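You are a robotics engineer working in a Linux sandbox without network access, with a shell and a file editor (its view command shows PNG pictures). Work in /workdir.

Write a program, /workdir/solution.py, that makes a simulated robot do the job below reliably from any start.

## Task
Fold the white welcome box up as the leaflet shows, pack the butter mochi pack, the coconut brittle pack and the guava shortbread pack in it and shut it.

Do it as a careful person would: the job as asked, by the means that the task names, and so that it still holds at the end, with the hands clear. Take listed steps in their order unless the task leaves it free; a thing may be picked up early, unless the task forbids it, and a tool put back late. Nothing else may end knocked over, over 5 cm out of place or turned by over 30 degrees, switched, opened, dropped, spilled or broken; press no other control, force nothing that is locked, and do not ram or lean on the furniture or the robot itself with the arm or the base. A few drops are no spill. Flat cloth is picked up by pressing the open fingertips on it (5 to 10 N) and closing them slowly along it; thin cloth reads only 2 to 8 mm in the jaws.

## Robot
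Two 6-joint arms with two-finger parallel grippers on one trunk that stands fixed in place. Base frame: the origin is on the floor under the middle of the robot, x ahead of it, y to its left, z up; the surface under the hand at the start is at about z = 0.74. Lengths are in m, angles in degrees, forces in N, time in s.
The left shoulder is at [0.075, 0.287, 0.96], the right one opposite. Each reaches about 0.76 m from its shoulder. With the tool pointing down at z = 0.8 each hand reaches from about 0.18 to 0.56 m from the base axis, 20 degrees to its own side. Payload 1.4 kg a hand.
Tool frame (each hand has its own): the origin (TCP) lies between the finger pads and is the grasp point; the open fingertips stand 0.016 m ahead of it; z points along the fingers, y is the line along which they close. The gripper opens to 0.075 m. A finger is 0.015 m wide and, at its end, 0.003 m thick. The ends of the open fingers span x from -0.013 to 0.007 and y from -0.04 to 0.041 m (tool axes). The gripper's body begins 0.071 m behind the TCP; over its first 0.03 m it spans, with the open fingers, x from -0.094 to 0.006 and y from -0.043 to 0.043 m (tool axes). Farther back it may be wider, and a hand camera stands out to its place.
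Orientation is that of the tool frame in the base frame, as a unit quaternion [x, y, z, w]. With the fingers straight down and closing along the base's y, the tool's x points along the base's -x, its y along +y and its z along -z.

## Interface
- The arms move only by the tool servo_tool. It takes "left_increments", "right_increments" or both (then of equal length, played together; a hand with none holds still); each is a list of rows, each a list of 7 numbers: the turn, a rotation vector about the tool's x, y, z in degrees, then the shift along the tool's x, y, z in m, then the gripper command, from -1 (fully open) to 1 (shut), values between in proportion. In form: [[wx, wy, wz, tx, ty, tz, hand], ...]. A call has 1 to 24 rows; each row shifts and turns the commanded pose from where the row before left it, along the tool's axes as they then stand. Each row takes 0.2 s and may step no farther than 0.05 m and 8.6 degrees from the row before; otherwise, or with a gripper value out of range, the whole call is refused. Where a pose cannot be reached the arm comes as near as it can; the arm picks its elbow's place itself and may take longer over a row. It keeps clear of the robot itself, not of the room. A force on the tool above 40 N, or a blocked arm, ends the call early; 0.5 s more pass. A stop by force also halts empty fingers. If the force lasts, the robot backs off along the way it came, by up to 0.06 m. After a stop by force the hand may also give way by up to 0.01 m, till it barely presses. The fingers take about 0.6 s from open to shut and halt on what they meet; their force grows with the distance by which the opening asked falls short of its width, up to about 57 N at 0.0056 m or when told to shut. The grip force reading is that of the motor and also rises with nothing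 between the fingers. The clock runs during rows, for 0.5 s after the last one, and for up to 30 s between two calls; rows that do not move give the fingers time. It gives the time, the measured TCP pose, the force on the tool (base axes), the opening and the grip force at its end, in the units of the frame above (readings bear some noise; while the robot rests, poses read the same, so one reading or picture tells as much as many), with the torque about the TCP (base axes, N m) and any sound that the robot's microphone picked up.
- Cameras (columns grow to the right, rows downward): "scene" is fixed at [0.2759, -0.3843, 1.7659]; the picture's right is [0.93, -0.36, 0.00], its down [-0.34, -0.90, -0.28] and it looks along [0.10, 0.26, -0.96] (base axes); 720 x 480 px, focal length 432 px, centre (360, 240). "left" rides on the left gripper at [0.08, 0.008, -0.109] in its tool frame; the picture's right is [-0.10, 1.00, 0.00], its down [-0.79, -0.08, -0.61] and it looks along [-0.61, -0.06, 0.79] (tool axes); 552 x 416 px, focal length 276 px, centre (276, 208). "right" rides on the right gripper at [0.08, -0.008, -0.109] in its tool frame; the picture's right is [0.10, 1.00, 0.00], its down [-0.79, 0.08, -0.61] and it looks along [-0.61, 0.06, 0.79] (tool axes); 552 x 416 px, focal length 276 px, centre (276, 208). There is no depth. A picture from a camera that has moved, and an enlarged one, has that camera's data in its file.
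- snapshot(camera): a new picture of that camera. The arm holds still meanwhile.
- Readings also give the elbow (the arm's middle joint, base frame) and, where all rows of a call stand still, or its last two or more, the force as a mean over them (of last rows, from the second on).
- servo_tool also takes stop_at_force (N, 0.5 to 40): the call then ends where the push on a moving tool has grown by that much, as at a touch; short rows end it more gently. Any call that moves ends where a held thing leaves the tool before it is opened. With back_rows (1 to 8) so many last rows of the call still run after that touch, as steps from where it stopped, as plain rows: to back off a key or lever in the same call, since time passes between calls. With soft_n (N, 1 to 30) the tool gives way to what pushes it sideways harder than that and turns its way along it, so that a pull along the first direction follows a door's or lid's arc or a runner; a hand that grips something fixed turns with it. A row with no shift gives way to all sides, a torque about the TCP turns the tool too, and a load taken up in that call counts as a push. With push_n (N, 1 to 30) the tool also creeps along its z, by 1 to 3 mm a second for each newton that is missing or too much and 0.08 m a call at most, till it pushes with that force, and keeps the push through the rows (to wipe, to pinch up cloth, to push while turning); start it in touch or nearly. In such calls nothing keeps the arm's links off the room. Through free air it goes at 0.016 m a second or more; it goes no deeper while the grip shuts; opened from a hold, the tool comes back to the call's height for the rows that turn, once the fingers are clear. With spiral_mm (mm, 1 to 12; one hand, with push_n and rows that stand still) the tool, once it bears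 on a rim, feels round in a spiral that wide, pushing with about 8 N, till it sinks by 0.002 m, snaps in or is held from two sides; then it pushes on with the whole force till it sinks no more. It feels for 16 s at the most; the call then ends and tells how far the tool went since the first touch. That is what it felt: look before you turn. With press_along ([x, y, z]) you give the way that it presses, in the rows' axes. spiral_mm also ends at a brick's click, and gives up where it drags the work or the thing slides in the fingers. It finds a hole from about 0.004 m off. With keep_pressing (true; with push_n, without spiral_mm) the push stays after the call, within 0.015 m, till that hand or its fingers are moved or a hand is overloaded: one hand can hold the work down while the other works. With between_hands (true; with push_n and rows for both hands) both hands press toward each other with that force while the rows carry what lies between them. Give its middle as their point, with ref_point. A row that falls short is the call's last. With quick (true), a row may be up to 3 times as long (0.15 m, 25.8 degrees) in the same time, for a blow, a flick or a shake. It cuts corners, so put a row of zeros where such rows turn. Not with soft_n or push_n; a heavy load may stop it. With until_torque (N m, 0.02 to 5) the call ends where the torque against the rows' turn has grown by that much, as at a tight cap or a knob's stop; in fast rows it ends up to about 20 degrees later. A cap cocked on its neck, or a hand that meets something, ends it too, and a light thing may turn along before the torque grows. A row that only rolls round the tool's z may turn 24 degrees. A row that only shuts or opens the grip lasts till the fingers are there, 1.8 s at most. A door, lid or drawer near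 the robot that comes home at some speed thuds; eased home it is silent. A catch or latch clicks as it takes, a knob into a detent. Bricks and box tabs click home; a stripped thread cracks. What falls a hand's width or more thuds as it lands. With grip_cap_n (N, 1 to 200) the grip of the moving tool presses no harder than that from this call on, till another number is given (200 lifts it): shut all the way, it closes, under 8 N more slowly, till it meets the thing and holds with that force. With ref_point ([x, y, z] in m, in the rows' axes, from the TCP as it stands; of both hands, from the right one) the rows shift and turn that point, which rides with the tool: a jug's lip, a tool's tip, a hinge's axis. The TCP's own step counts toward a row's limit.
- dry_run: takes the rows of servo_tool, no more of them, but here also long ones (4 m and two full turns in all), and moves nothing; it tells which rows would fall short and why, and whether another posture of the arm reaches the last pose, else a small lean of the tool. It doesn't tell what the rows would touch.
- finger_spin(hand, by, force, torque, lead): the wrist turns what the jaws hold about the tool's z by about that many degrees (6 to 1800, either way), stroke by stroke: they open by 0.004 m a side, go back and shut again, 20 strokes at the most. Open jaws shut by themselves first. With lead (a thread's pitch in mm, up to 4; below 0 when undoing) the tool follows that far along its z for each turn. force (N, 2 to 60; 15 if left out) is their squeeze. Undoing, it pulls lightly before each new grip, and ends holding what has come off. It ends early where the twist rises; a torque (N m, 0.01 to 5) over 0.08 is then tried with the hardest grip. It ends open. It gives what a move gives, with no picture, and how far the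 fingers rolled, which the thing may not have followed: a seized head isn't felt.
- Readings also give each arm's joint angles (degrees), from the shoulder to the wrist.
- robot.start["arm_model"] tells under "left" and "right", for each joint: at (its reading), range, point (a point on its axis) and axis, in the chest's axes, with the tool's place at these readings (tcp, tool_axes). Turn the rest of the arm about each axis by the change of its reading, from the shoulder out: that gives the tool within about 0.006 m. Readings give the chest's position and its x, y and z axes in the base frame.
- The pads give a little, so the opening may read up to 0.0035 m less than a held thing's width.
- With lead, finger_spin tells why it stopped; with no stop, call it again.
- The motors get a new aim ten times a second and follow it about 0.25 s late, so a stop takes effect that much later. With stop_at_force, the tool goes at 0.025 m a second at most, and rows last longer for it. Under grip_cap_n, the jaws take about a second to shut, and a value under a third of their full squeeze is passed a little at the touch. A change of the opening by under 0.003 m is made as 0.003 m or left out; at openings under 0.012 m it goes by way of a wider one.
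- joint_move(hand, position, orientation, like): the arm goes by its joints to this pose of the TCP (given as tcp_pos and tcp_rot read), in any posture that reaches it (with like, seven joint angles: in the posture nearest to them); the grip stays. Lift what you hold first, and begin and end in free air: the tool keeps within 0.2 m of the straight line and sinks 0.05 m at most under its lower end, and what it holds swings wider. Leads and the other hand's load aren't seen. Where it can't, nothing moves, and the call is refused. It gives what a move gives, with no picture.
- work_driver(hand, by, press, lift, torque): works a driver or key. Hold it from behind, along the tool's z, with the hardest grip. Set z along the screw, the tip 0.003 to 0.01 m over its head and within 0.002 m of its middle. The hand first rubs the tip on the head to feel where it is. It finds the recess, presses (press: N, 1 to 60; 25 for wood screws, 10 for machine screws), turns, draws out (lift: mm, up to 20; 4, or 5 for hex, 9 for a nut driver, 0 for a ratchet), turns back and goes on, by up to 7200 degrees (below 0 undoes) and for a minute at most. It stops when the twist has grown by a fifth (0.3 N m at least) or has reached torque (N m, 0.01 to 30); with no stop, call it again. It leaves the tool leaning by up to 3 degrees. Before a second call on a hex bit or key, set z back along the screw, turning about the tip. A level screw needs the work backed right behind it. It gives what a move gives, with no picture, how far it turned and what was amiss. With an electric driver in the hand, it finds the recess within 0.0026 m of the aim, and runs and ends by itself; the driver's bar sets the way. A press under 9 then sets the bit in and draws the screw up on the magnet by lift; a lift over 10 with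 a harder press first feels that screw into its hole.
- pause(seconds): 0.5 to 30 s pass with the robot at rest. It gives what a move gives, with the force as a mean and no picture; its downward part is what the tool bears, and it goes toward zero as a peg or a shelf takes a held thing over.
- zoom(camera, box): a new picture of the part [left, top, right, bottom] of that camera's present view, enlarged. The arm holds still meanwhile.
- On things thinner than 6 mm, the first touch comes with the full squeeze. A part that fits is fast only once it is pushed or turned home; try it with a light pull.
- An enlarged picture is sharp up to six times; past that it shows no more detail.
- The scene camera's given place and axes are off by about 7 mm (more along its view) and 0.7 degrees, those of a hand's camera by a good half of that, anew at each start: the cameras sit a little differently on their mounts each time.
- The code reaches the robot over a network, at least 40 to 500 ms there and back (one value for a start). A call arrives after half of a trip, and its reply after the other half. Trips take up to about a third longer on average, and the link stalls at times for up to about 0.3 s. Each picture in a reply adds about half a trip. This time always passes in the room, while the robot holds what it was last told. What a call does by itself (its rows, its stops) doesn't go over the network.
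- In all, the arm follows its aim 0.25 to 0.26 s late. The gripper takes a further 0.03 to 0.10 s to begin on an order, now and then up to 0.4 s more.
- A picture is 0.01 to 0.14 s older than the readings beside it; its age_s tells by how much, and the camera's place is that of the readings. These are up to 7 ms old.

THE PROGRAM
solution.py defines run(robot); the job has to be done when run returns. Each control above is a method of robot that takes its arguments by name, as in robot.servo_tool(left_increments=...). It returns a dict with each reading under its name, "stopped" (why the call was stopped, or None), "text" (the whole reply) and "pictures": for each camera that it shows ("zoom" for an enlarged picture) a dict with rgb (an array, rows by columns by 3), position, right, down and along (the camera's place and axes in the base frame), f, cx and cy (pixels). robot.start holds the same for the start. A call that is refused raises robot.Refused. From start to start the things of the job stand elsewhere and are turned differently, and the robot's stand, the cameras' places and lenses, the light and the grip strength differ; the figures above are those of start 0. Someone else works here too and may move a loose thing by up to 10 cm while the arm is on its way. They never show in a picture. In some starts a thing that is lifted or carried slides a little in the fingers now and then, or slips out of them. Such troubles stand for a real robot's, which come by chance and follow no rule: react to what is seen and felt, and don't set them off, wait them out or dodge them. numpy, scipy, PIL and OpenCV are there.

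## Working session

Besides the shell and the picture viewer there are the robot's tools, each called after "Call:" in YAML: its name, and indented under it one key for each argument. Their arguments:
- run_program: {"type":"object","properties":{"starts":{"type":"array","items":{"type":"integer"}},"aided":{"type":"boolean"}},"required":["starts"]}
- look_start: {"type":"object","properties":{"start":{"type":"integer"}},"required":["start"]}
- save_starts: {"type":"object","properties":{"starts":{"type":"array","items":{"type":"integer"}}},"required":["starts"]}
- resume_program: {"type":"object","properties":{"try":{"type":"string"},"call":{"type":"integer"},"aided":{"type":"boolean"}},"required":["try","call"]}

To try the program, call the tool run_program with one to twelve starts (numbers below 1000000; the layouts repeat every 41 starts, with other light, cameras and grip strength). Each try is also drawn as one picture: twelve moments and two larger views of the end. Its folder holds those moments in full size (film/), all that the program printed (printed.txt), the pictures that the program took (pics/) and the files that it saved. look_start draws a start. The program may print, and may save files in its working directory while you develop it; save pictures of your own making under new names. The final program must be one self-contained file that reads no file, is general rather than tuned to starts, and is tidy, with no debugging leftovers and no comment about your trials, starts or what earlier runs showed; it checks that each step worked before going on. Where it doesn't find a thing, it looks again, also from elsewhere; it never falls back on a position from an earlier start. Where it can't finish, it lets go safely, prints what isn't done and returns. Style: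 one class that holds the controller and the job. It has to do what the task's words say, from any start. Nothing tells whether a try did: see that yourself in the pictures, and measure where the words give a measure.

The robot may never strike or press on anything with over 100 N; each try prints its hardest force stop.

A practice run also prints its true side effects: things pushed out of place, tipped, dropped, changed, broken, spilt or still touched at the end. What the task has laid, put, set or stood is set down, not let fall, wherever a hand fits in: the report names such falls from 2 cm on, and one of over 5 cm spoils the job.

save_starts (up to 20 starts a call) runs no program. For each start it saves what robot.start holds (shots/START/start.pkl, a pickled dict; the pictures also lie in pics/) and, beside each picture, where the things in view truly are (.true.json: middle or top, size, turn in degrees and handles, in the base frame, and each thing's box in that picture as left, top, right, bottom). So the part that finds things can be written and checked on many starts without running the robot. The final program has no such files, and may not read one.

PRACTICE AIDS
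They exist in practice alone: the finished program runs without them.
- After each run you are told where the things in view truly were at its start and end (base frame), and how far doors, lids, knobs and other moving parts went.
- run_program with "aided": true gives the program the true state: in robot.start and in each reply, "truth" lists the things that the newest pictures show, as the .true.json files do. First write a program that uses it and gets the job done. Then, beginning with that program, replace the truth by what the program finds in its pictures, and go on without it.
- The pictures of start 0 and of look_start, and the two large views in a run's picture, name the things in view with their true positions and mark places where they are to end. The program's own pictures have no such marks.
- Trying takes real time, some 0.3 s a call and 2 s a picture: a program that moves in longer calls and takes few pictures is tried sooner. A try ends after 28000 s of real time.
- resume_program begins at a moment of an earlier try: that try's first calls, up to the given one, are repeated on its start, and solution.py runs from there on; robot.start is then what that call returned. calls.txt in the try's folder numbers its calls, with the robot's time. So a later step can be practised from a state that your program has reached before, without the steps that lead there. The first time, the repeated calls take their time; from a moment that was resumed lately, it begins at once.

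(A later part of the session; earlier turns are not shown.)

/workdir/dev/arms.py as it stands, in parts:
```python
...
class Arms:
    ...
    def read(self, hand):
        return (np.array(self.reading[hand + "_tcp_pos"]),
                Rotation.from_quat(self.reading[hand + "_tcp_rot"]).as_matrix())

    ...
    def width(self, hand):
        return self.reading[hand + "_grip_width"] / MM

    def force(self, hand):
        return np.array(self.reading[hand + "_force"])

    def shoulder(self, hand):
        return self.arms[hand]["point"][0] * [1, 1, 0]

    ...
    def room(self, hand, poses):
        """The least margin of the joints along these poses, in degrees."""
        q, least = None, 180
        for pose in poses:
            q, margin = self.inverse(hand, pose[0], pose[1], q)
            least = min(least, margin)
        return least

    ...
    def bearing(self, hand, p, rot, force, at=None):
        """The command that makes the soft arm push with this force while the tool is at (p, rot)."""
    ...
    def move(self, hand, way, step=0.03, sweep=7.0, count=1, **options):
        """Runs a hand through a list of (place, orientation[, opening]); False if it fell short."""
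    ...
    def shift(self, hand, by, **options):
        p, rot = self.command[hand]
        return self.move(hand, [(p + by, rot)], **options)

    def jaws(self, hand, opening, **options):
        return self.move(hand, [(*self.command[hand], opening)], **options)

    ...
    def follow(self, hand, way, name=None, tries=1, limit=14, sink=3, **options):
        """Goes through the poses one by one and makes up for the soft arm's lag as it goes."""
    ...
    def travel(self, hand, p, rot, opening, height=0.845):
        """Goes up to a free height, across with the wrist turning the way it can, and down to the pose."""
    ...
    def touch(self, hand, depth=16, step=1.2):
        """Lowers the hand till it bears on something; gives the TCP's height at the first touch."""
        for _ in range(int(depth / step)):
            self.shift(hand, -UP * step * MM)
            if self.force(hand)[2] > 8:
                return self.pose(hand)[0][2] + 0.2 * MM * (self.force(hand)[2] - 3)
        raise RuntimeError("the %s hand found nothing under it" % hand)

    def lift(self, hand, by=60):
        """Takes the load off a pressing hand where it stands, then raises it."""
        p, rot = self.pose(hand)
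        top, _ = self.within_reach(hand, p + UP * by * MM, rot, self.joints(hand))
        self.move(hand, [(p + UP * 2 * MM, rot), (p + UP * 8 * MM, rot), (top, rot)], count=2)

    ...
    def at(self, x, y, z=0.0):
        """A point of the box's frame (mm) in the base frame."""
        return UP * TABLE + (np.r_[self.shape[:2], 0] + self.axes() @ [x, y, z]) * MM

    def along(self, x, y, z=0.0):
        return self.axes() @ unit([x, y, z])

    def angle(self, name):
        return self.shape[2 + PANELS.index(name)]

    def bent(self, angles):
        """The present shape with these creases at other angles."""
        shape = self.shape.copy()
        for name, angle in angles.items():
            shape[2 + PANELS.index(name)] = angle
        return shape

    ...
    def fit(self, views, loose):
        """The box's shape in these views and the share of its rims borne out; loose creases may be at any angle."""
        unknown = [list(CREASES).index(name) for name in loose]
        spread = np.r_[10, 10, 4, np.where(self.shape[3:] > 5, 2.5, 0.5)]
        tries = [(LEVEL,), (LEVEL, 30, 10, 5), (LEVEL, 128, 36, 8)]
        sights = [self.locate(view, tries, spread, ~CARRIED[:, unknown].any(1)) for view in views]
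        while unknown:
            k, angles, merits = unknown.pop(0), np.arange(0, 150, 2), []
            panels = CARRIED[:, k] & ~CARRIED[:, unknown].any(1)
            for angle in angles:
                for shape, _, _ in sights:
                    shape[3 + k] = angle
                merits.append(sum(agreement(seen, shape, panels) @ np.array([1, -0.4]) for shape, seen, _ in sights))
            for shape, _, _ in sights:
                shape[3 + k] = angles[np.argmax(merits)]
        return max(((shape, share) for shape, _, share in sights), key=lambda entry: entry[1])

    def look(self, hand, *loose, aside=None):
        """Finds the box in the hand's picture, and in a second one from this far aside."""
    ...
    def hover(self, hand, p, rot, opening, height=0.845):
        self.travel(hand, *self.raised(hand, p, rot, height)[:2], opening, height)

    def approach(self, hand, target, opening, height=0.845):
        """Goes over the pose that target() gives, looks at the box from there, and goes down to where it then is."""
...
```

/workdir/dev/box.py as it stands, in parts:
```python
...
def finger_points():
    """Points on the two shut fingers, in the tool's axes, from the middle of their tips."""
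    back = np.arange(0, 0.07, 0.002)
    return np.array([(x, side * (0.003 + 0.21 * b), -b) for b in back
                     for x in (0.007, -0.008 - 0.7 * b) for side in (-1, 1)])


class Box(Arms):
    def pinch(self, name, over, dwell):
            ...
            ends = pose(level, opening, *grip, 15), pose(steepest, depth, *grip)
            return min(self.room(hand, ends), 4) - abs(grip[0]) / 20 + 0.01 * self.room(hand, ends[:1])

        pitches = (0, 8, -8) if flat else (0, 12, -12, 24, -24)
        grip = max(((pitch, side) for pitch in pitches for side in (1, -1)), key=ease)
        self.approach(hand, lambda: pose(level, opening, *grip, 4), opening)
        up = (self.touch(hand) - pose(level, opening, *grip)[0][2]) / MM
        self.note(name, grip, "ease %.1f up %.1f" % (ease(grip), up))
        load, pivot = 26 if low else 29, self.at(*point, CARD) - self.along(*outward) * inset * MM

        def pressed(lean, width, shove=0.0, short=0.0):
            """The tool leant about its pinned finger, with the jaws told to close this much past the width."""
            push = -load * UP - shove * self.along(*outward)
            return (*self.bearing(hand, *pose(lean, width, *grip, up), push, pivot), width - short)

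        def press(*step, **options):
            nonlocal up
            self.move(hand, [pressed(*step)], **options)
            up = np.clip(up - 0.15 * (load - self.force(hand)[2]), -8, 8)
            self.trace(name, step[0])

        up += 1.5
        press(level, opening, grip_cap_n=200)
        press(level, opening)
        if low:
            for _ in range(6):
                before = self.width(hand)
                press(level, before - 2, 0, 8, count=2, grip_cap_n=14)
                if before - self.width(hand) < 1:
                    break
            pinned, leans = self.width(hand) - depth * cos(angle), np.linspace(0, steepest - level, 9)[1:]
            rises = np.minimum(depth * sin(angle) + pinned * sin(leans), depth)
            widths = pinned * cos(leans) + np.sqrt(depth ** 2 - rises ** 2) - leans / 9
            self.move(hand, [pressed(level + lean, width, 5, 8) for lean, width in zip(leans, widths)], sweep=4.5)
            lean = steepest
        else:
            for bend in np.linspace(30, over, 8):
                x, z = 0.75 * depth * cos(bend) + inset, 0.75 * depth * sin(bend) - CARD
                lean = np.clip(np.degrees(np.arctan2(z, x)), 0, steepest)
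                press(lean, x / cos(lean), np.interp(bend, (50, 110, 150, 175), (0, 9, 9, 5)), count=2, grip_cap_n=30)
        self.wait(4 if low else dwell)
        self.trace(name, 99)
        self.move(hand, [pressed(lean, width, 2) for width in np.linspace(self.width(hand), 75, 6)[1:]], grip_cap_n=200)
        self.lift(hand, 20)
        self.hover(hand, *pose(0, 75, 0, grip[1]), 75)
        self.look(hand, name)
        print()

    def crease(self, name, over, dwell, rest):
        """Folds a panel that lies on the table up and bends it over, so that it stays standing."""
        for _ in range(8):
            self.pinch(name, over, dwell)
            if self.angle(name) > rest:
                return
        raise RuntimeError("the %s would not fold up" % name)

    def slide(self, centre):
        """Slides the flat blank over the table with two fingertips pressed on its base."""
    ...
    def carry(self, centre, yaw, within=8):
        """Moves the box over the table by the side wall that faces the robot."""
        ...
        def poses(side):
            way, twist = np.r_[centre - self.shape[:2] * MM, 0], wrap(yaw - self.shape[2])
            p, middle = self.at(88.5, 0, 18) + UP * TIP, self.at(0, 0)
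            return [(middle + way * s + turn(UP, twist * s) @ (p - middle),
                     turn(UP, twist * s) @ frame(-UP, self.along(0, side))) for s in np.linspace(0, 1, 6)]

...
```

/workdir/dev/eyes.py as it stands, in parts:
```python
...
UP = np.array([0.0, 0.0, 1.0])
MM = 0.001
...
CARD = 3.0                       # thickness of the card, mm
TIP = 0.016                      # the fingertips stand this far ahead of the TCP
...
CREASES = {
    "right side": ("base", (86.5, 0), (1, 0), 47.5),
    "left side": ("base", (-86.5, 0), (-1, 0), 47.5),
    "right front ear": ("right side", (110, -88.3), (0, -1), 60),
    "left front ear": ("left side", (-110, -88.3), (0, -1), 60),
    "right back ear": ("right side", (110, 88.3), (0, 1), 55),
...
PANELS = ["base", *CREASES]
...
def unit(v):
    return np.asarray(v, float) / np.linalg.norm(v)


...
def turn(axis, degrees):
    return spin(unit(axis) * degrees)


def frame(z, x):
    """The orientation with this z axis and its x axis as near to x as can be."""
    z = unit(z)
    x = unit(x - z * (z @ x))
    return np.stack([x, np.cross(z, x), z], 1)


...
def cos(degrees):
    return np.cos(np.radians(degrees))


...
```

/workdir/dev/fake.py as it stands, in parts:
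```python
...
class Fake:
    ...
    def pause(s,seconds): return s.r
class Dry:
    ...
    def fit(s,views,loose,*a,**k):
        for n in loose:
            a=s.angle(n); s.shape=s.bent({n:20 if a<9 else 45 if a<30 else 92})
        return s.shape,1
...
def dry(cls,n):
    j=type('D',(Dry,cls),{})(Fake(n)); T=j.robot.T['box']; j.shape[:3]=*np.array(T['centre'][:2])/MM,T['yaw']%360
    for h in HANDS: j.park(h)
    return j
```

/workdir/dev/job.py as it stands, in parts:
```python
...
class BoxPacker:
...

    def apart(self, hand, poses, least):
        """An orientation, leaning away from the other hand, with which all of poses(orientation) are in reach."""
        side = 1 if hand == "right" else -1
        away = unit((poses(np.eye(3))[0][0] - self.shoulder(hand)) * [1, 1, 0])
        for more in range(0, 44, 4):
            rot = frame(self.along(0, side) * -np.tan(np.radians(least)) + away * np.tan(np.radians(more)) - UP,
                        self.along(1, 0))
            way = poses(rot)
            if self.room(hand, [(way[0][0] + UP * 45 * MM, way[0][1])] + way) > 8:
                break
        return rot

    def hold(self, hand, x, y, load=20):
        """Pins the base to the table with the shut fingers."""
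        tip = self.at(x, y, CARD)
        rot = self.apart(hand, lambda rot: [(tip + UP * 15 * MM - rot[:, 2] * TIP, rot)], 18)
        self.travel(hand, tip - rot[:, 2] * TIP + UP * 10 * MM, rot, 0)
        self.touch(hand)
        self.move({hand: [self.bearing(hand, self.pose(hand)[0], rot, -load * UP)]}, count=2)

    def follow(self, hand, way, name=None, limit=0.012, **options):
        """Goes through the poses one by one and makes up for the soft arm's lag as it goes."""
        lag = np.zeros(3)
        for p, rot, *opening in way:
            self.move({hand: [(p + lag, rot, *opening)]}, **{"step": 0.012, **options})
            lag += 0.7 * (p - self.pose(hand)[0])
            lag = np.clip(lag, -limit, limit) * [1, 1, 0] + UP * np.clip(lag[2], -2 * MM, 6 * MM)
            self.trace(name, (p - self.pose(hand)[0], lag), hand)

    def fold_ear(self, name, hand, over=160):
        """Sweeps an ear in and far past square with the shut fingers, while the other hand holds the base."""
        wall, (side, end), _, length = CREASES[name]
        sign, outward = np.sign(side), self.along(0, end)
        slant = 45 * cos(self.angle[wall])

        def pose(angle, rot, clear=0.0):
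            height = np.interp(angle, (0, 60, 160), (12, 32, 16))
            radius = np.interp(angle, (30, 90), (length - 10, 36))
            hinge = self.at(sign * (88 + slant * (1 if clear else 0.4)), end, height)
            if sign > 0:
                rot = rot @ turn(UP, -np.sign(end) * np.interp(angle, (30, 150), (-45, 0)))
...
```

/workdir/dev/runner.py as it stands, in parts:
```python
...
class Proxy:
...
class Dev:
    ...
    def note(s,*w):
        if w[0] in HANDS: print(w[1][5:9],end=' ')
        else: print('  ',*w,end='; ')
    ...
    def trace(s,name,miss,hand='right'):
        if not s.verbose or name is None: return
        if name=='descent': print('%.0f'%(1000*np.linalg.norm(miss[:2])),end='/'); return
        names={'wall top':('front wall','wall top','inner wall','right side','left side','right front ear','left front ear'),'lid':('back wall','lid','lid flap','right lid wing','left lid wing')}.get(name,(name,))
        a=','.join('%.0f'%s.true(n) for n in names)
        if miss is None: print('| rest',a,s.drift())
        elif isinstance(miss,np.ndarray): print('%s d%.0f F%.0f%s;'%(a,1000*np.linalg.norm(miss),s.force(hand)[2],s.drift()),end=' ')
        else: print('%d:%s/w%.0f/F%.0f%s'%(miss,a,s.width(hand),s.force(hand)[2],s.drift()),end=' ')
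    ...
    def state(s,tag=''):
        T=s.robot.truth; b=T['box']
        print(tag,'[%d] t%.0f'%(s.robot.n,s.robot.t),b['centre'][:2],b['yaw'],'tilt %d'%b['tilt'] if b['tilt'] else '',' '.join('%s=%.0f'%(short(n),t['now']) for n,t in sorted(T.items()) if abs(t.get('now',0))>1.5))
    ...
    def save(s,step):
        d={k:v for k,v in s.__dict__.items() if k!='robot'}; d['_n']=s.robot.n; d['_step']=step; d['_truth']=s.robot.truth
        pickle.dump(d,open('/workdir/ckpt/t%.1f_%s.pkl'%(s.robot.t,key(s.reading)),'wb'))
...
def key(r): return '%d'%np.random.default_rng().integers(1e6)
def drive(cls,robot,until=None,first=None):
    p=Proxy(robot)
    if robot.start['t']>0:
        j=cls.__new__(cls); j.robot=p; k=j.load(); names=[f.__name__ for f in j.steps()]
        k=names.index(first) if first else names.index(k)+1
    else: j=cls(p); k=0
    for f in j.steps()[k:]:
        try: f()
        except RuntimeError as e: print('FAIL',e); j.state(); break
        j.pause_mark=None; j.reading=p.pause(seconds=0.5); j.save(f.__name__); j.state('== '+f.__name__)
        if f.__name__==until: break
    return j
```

```bash
cd /workdir; python - <<'EOF'
s=open('/workdir/dev/box.py').read()
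s=s.replace("load, pivot = 26 if low else 29, self.at","load, pivot = 26, self.at")
s=s.replace("""        up += 1.5
        press(level, opening, grip_cap_n=200)
        press(level, opening)
""","""        up += 4
        press(level, opening, count=3, grip_cap_n=200)
        press(level, opening)
        press(level, opening)
""")
s=s.replace("""                lean = np.clip(np.degrees(np.arctan2(z, x)), 0, steepest)
""","""                x = max(x, 9)
                lean = np.clip(np.degrees(np.arctan2(z, x)), 0, steepest)
""")
s=s.replace("""        self.move(hand, [pressed(lean, width, 2) for width in np.linspace(self.width(hand), 75, 6)[1:]], grip_cap_n=200)
""","""        load = 16
        self.move(hand, [pressed(lean, width, 2) for width in np.linspace(self.width(hand), 75, 6)[1:]], grip_cap_n=200)
""")
s+='''
    def apart(self, hand, poses, least):
        """An orientation, leaning away from the other hand, with which all of poses(orientation) are in reach."""
        side = 1 if hand == "right" else -1
        away = unit((poses(np.eye(3))[0][0] - self.shoulder(hand)) * [1, 1, 0])
        for more in range(0, 44, 4):
            rot = frame(self.along(0, side) * -np.tan(np.radians(least)) + away * np.tan(np.radians(more)) - UP,
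                        self.along(1, 0))
            way = poses(rot)
            if self.room(hand, [(way[0][0] + UP * 45 * MM, way[0][1])] + way) > 8:
                break
        return rot

    def hold(self, hand, x, y, load=20):
        """Pins the base to the table with the shut fingers."""
        def pose(rot):
            return self.at(x, y, CARD + 5) - rot[:, 2] * TIP, rot

        rot = self.apart(hand, lambda rot: [pose(rot)], 18)
        self.approach(hand, lambda: pose(rot), 0)
        self.touch(hand)
        self.move(hand, [self.bearing(hand, self.pose(hand)[0] + UP * 2 * MM, rot, -load * UP)], count=3)
        self.trace("right side", 0, hand)

    def withdraw(self, hand):
        """Takes a hand up and out of the other one's way."""
        self.lift(hand, 70)
        side = 1 if hand == "right" else -1
        self.travel(hand, np.r_[self.at(30, side * 230)[:2], 0.91], self.command[hand][1], self.opening[hand])

    def fold_ear(self, name, hand, over=160):
        """Sweeps an ear in and far past square with the shut fingers, while the other hand holds the base."""
        wall, (side, end), _, length = CREASES[name]
        sign = np.sign(side)

        def pose(angle, rot, clear=0.0):
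            height = np.interp(angle, (0, 60, 160), (12, 32, 16))
            radius = np.interp(angle, (30, 90), (length - 10, 36))
            hinge = self.at(sign * (88 + 45 * cos(self.angle(wall)) * (1 if clear else 0.4)), end, height)
            if sign > 0:
                rot = rot @ turn(UP, -np.sign(end) * np.interp(angle, (30, 150), (-45, 0)))
            fold = turn(UP, sign * np.sign(end) * angle)
            out, normal = fold @ self.along(0, end), fold @ self.along(-sign, 0)
            points = finger_points() @ rot.T
            points = points[points[:, 2] < (48 - height if clear else 42 - height) * MM]
            tip = (hinge + out * (radius * MM - np.mean(points @ out))
                   - normal * ((CARD / 2 + clear) * MM + np.max(points @ normal)))
            return tip - rot[:, 2] * TIP, rot

        first = min(self.angle(name), 90)
        angles = np.r_[np.arange(first + 15, over, 24), over, over]
        rot = self.apart(hand, lambda rot: [pose(first, rot, 9)] + [pose(a, rot) for a in angles[::2]], 10)
        self.approach(hand, lambda: pose(first, rot, 9), 0)
        self.follow(hand, [pose(a, rot) for a in angles], name)
        self.move(hand, [pose(a, rot, 4) for a in (120, 85)])
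        self.lift(hand, 50)
        self.hover(hand, *pose(60, rot), 0)
        self.look(hand, name)
        print()

    def front_pose(self, u, z, lean, width, pitch):
        """The left tool with its inner fingertip u inside the front crease and z over the table."""
        rot = turn(self.along(0, 1), pitch) @ turn(self.along(1, 0), lean) @ frame(-UP, self.along(1, 0))
        inner = np.sign(rot[:, 1] @ self.along(0, 1)) * rot[:, 1]
        return self.at(0, u - 91.5, z) - inner * width / 2 * MM - rot[:, 2] * TIP, rot, width

    def front_way(self, rows):
        """The left tool's poses for rows of front_pose, pitched outward as far as the arm needs to reach them."""
        for pitch in range(0, 44, 4):
            way = [self.front_pose(*row, pitch) for row in rows]
            if self.room("left", way) > 7:
                break
        self.note("pitch", pitch)
        return way

    def wall_grip(self, y, out=0.0):
        """The right tool's pose for gripping the side wall that faces the robot."""
        p = self.at(88.5 + out, y, 18) + UP * TIP
        return p, max((frame(-UP, self.along(0, side)) for side in (1, -1)), key=lambda rot: self.room("right", [(p, rot)]))

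    def fold_sides(self):
        row = self.shape[1] * MM
        self.slide(np.array([min(0.45, self.shape[0] * MM), row]))
        self.crease("right side", 140, 8, 74)
        self.carry(np.array([0.40, row]), 180)
        self.crease("left side", 140, 8, 74)
        self.carry(np.array([0.43, row]), 180)

    def fold_ears(self):
        for end, holder, pusher, y in (("back", "left", "right", -40), ("front", "right", "left", 40)):
            self.withdraw(pusher)
            self.hold(holder, 0, y)
            for side in ("right", "left"):
                for _ in range(3):
                    self.fold_ear("%s %s ear" % (side, end), pusher)
                    if self.angle("%s %s ear" % (side, end)) > 78:
                        break
            self.withdraw(holder)

    def reach_under(self):
        """Tips the tray back by its near wall and slips the left fingers under the inner wall's free end."""
        rows = [(-116, 30, 53, 0), (-92, 29, 53, 0), (-70, 29, 53, 0)]
        self.hover("left", *self.front_way(rows)[0])
        self.look("left")
        way = self.front_way(rows)
        self.approach("right", lambda: self.wall_grip(-10, 6), 55)
        p, rot = self.wall_grip(-10)
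        self.move("right", [(p, rot, 0)], count=6, grip_cap_n=30)
        hinge, tilt = self.at(0, 91.5), turn(self.along(1, 0), -13)
        self.move("right", [(hinge + tilt @ (p - hinge) + UP * 3 * MM, tilt @ rot)], count=5)
        self.state()
        self.travel("left", *way[0])
        self.follow("left", way[1:], "wall top")
        self.move("right", [(p, rot)], count=5)
        self.jaws("right", 40, count=2, grip_cap_n=200)
        self.lift("right")
        self.shape = self.bent({"front wall": 15})
        self.hold("right", 0, 45, 26)

    def roll_front(self):
        hand = "left"
        way = self.front_way([(-69, 46, 46, 0), (-58, 60, 38, 0), (-41, 72, 31, 20), (-21, 79, 28, 50), (-1, 80, 28, 58),
                              (17, 76, 28, 58), (30, 66, 28, 58), (30, 54, 26, 56),
                              (24, 44, 23, 52), (21, 34, 17, 45), (18, 23, 10, 37), (16, 13, 4, 32), (15, 6, 2, 30)])
        self.follow(hand, way[:8], "wall top")
        self.follow(hand, way[8:], "wall top", limit=0)
        for opening in (6, 8):
            self.jaws(hand, opening, count=6)
        self.trace("wall top", 0, hand)
        for _ in range(6):
            self.shift(hand, -UP * 3 * MM)
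            if self.force(hand)[2] > 14:
                break
        self.trace("wall top", 1, hand)
        self.jaws(hand, 30, count=3)
        self.lift(hand)
        self.shape = self.bent({"front wall": 90, "wall top": 90, "inner wall": 85})

    def seat(self):
        hand = "right"
        self.withdraw("left")
        self.lift(hand)
        rot = turn(self.along(1, 0), -7) @ frame(-UP, self.along(0, 1))
        self.approach(hand, lambda: (self.at(0, -84.5, 57) - rot[:, 2] * TIP, rot), 0)
        self.touch(hand)
        p = self.pose(hand)[0]
        for load in (14, 22):
            self.move(hand, [self.bearing(hand, p, rot, -load * UP)], count=2)
            self.trace("wall top", load)
        self.lift(hand)
        self.look(hand)
'''
open('/workdir/dev/box.py','w').write(s)
s=open('/workdir/dev/arms.py').read()
s=s.replace("np.arange(0, 150, 2), []","np.arange(-20 * (\"ear\" in PANELS[unknown[0] + 1]), 150, 2), []").replace("k, angles, merits = unknown.pop(0), np.arange(-20 * (\"ear\" in PANELS[unknown[0] + 1]), 150, 2), []","k, angles, merits = unknown.pop(0), np.arange(-12, 150, 2), []")
s=s.replace("np.where(self.shape[3:] > 5, 2.5, 0.5)","np.where(self.shape[3:] > 5, 2.5, 1)")
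open('/workdir/dev/arms.py','w').write(s)
s=open('/workdir/dev/runner.py').read()
i=s.index("def drive(")
s=s[:i]+'''def drive(cls,robot,until=None,first=None):
    import sys,traceback
    out=sys.stdout; sys.stdout=open('log.txt','w',buffering=1); p=Proxy(robot); j=None; done=[]
    try:
        if robot.start['t']>0:
            j=cls.__new__(cls); j.robot=p; k=j.load(); names=[f.__name__ for f in j.steps()]
            k=names.index(first) if first else names.index(k)+1
        else: j=cls(p); k=0
        for f in j.steps()[k:]:
            f(); j.reading=p.pause(seconds=0.5); j.save(f.__name__); j.state('\\n== '+f.__name__); done.append('%s@%d'%(f.__name__,p.n))
            if f.__name__==until: break
    except RuntimeError as e: print('FAIL',e); done.append('FAIL %s'%e)
    except Exception: done.append(traceback.format_exc()[-500:]); print(done[-1])
    sys.stdout=out; print(*done)
    if 'box' in p.truth: j.state()
    return j
'''
open('/workdir/dev/runner.py','w').write(s)
EOF
cat > solution.py <<'EOF'
import sys; sys.path.insert(0,'/workdir/dev')
from box import *; from runner import *
class J(Dev,Box):
    def steps(s): return [s.find_blank,s.calibrate,s.fold_sides,s.fold_ears,s.reach_under,s.roll_front,s.seat]
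def run(robot):
    j=drive(J,robot)
EOF
cat > dev/t_dry.py <<'EOF'
from fake import *
import sys
for n in map(int,sys.argv[1:]):
    j=dry(Box,n); print('==',n,j.shape[:3])
    for f in (j.fold_sides,j.fold_ears,j.reach_under,j.roll_front,j.seat): f(); print(f.__name__,j.robot.n,j.robot.rows,end='; ')
    print()
EOF
sed -i 's/20 if a<9 else 45 if a<30 else 92/92 if "ear" in n else 20 if a<9 else 45 if a<30 else 88/' dev/fake.py; cd dev; python t_dry.py 5 1 2 9 15 18 | grep -v '^$' | cut -c1-190
```

```text
== 5 [ 519. -190.  170.]
fold_sides 157 672; 
fold_ears 253 1060; reach_under 275 1175; roll_front 295 1219; seat 307 1286; 
== 1 [462. -87. 145.]
!! right call 68 row 3 of 7 margin -1.0 [ 29.  81.  14.  88.  88. -61.] [ 0.5 -0.1  0.8] ['travel', 'approach', 'pinch', 'crease', 'fold_sides']
fold_sides 127 536; 
!! right call 157 row 2 of 6 margin -4.9 [ 6. 75. 14. 88. 80.  6.] [ 0.5 -0.2  0.8] ['travel', 'approach', 'fold_ear', 'fold_ears', '<module>']
!! right call 158 row 2 of 6 margin -4.9 [ 6. 75. 14. 88. 80.  6.] [ 0.5 -0.2  0.8] ['travel', 'approach', 'fold_ear', 'fold_ears', '<module>']
!! right call 159 row 2 of 6 margin -4.9 [ 6. 75. 14. 88. 80.  6.] [ 0.5 -0.2  0.8] ['travel', 'approach', 'fold_ear', 'fold_ears', '<module>']
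fold_ears 224 931; reach_under 246 1046; roll_front 266 1090; seat 278 1155; 
== 2 [ 478. -100.  169.]
!! right call 95 row 2 of 6 margin -21.5 [ 28.  76.  15.  88.  88. -62.] [ 0.5 -0.1  0.8] ['travel', 'approach', 'pinch', 'crease', 'fold_sides']
!! right call 96 row 2 of 6 margin -21.5 [ 28.  76.  15.  88.  88. -62.] [ 0.5 -0.1  0.8] ['travel', 'approach', 'pinch', 'crease', 'fold_sides']
!! right call 97 row 2 of 6 margin -21.5 [ 28.  76.  15.  88.  88. -62.] [ 0.5 -0.1  0.8] ['travel', 'approach', 'pinch', 'crease', 'fold_sides']
fold_sides 159 685; 
!! right call 189 row 2 of 6 margin -4.6 [ 4. 75. 15. 88. 80.  4.] [ 0.5 -0.2  0.8] ['travel', 'approach', 'fold_ear', 'fold_ears', '<module>']
!! right call 190 row 2 of 6 margin -4.6 [ 4. 75. 15. 88. 80.  4.] [ 0.5 -0.2  0.8] ['travel', 'approach', 'fold_ear', 'fold_ears', '<module>']
!! right call 191 row 2 of 6 margin -4.6 [ 4. 75. 15. 88. 80.  4.] [ 0.5 -0.2  0.8] ['travel', 'approach', 'fold_ear', 'fold_ears', '<module>']
fold_ears 256 1084; reach_under 278 1199; roll_front 298 1243; seat 310 1308; 
== 9 [ 467. -248.  146.]
fold_sides 130 536; 
!! left call 208 row 2 of 6 margin -0.6 [35. 80. 14. 51. 82. 44.] [ 0.6 -0.1  0.8] ['travel', 'approach', 'fold_ear', 'fold_ears', '<module>']
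fold_ears 226 930; reach_under 248 1045; roll_front 268 1092; seat 280 1159; 
== 15 [ 379. -133.  186.]
fold_sides 131 540; 
!! right call 161 row 2 of 6 margin -1.9 [ 1. 74. 18. 88. 80.  1.] [ 0.5 -0.3  0.8] ['travel', 'approach', 'fold_ear', 'fold_ears', '<module>']
fold_ears 226 921; reach_under 248 1036; roll_front 268 1080; seat 280 1145; 
== 18 [ 485. -260.  156.]
fold_sides 157 657; !! left call 162 row 2 of 6 margin -0.6 [48. 80. 14. 55. 77. 54.] [ 0.4 -0.2  0.8] ['travel', 'approach', 'hold', 'fold_ears', '<module>']
!! right call 188 row 2 of 6 margin -3.6 [-13.  75.  14.  88.  80. -13.] [ 0.5 -0.4  0.8] ['travel', 'approach', 'fold_ear', 'fold_ears', '<module>']
!! right call 189 row 2 of 6 margin -3.6 [-13.  75.  14.  88.  80. -13.] [ 0.5 -0.4  0.8] ['travel', 'approach', 'fold_ear', 'fold_ears', '<module>']
!! right call 190 row 2 of 6 margin -3.6 [-13.  75.  14.  88.  80. -13.] [ 0.5 -0.4  0.8] ['travel', 'approach', 'fold_ear', 'fold_ears', '<module>']
fold_ears 255 1073; reach_under 277 1188; roll_front 297 1235; seat 309 1302; 
```

```bash
cd /workdir; ls; ls dev; wc -l dev/*.py; cat solution.py
```

```text
ckpt
dev
pics
runs
shots
solution.py
start0
__pycache__
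arms.py
arms_v1.py
box.py
dbg.py
errs.pkl
exp_flat.py
exp_views.py
eyes.py
fake.py
fit.py
geo.py
job.py
job_v1.py
job_v2.py
kin.py
lib.py
mont.py
mosaic.npy
off.py
outline.py
reach.py
rect.py
runner.py
sights.pkl
t_cal.py
t_cal2.py
t_cal3.py
t_cal4.py
t_conv.py
t_design.py
t_dry.py
t_first.py
t_fit.py
t_kin.py
t_look.py
t_outline.py
t_search.py
t_tips.py
top.py
vis.py
   427 dev/arms.py
   383 dev/arms_v1.py
   284 dev/box.py
    26 dev/dbg.py
    53 dev/exp_flat.py
    25 dev/exp_views.py
   321 dev/eyes.py
    39 dev/fake.py
   172 dev/fit.py
    21 dev/geo.py
   784 dev/job.py
   642 dev/job_v1.py
   784 dev/job_v2.py
    32 dev/kin.py
   171 dev/lib.py
    10 dev/mont.py
     6 dev/off.py
    20 dev/outline.py
    28 dev/reach.py
    14 dev/rect.py
    89 dev/runner.py
    23 dev/t_cal.py
    20 dev/t_cal2.py
    27 dev/t_cal3.py
    22 dev/t_cal4.py
    21 dev/t_conv.py
    47 dev/t_design.py
     6 dev/t_dry.py
    21 dev/t_first.py
    15 dev/t_fit.py
    24 dev/t_kin.py
     8 dev/t_look.py
    31 dev/t_outline.py
     9 dev/t_search.py
    24 dev/t_tips.py
    13 dev/top.py
    51 dev/vis.py
  4693 total
import sys; sys.path.insert(0,'/workdir/dev')
from box import *; from runner import *
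class J(Dev,Box):
    def steps(s): return [s.find_blank,s.calibrate,s.fold_sides,s.fold_ears,s.reach_under,s.roll_front,s.seat]
def run(robot):
    j=drive(J,robot)
```

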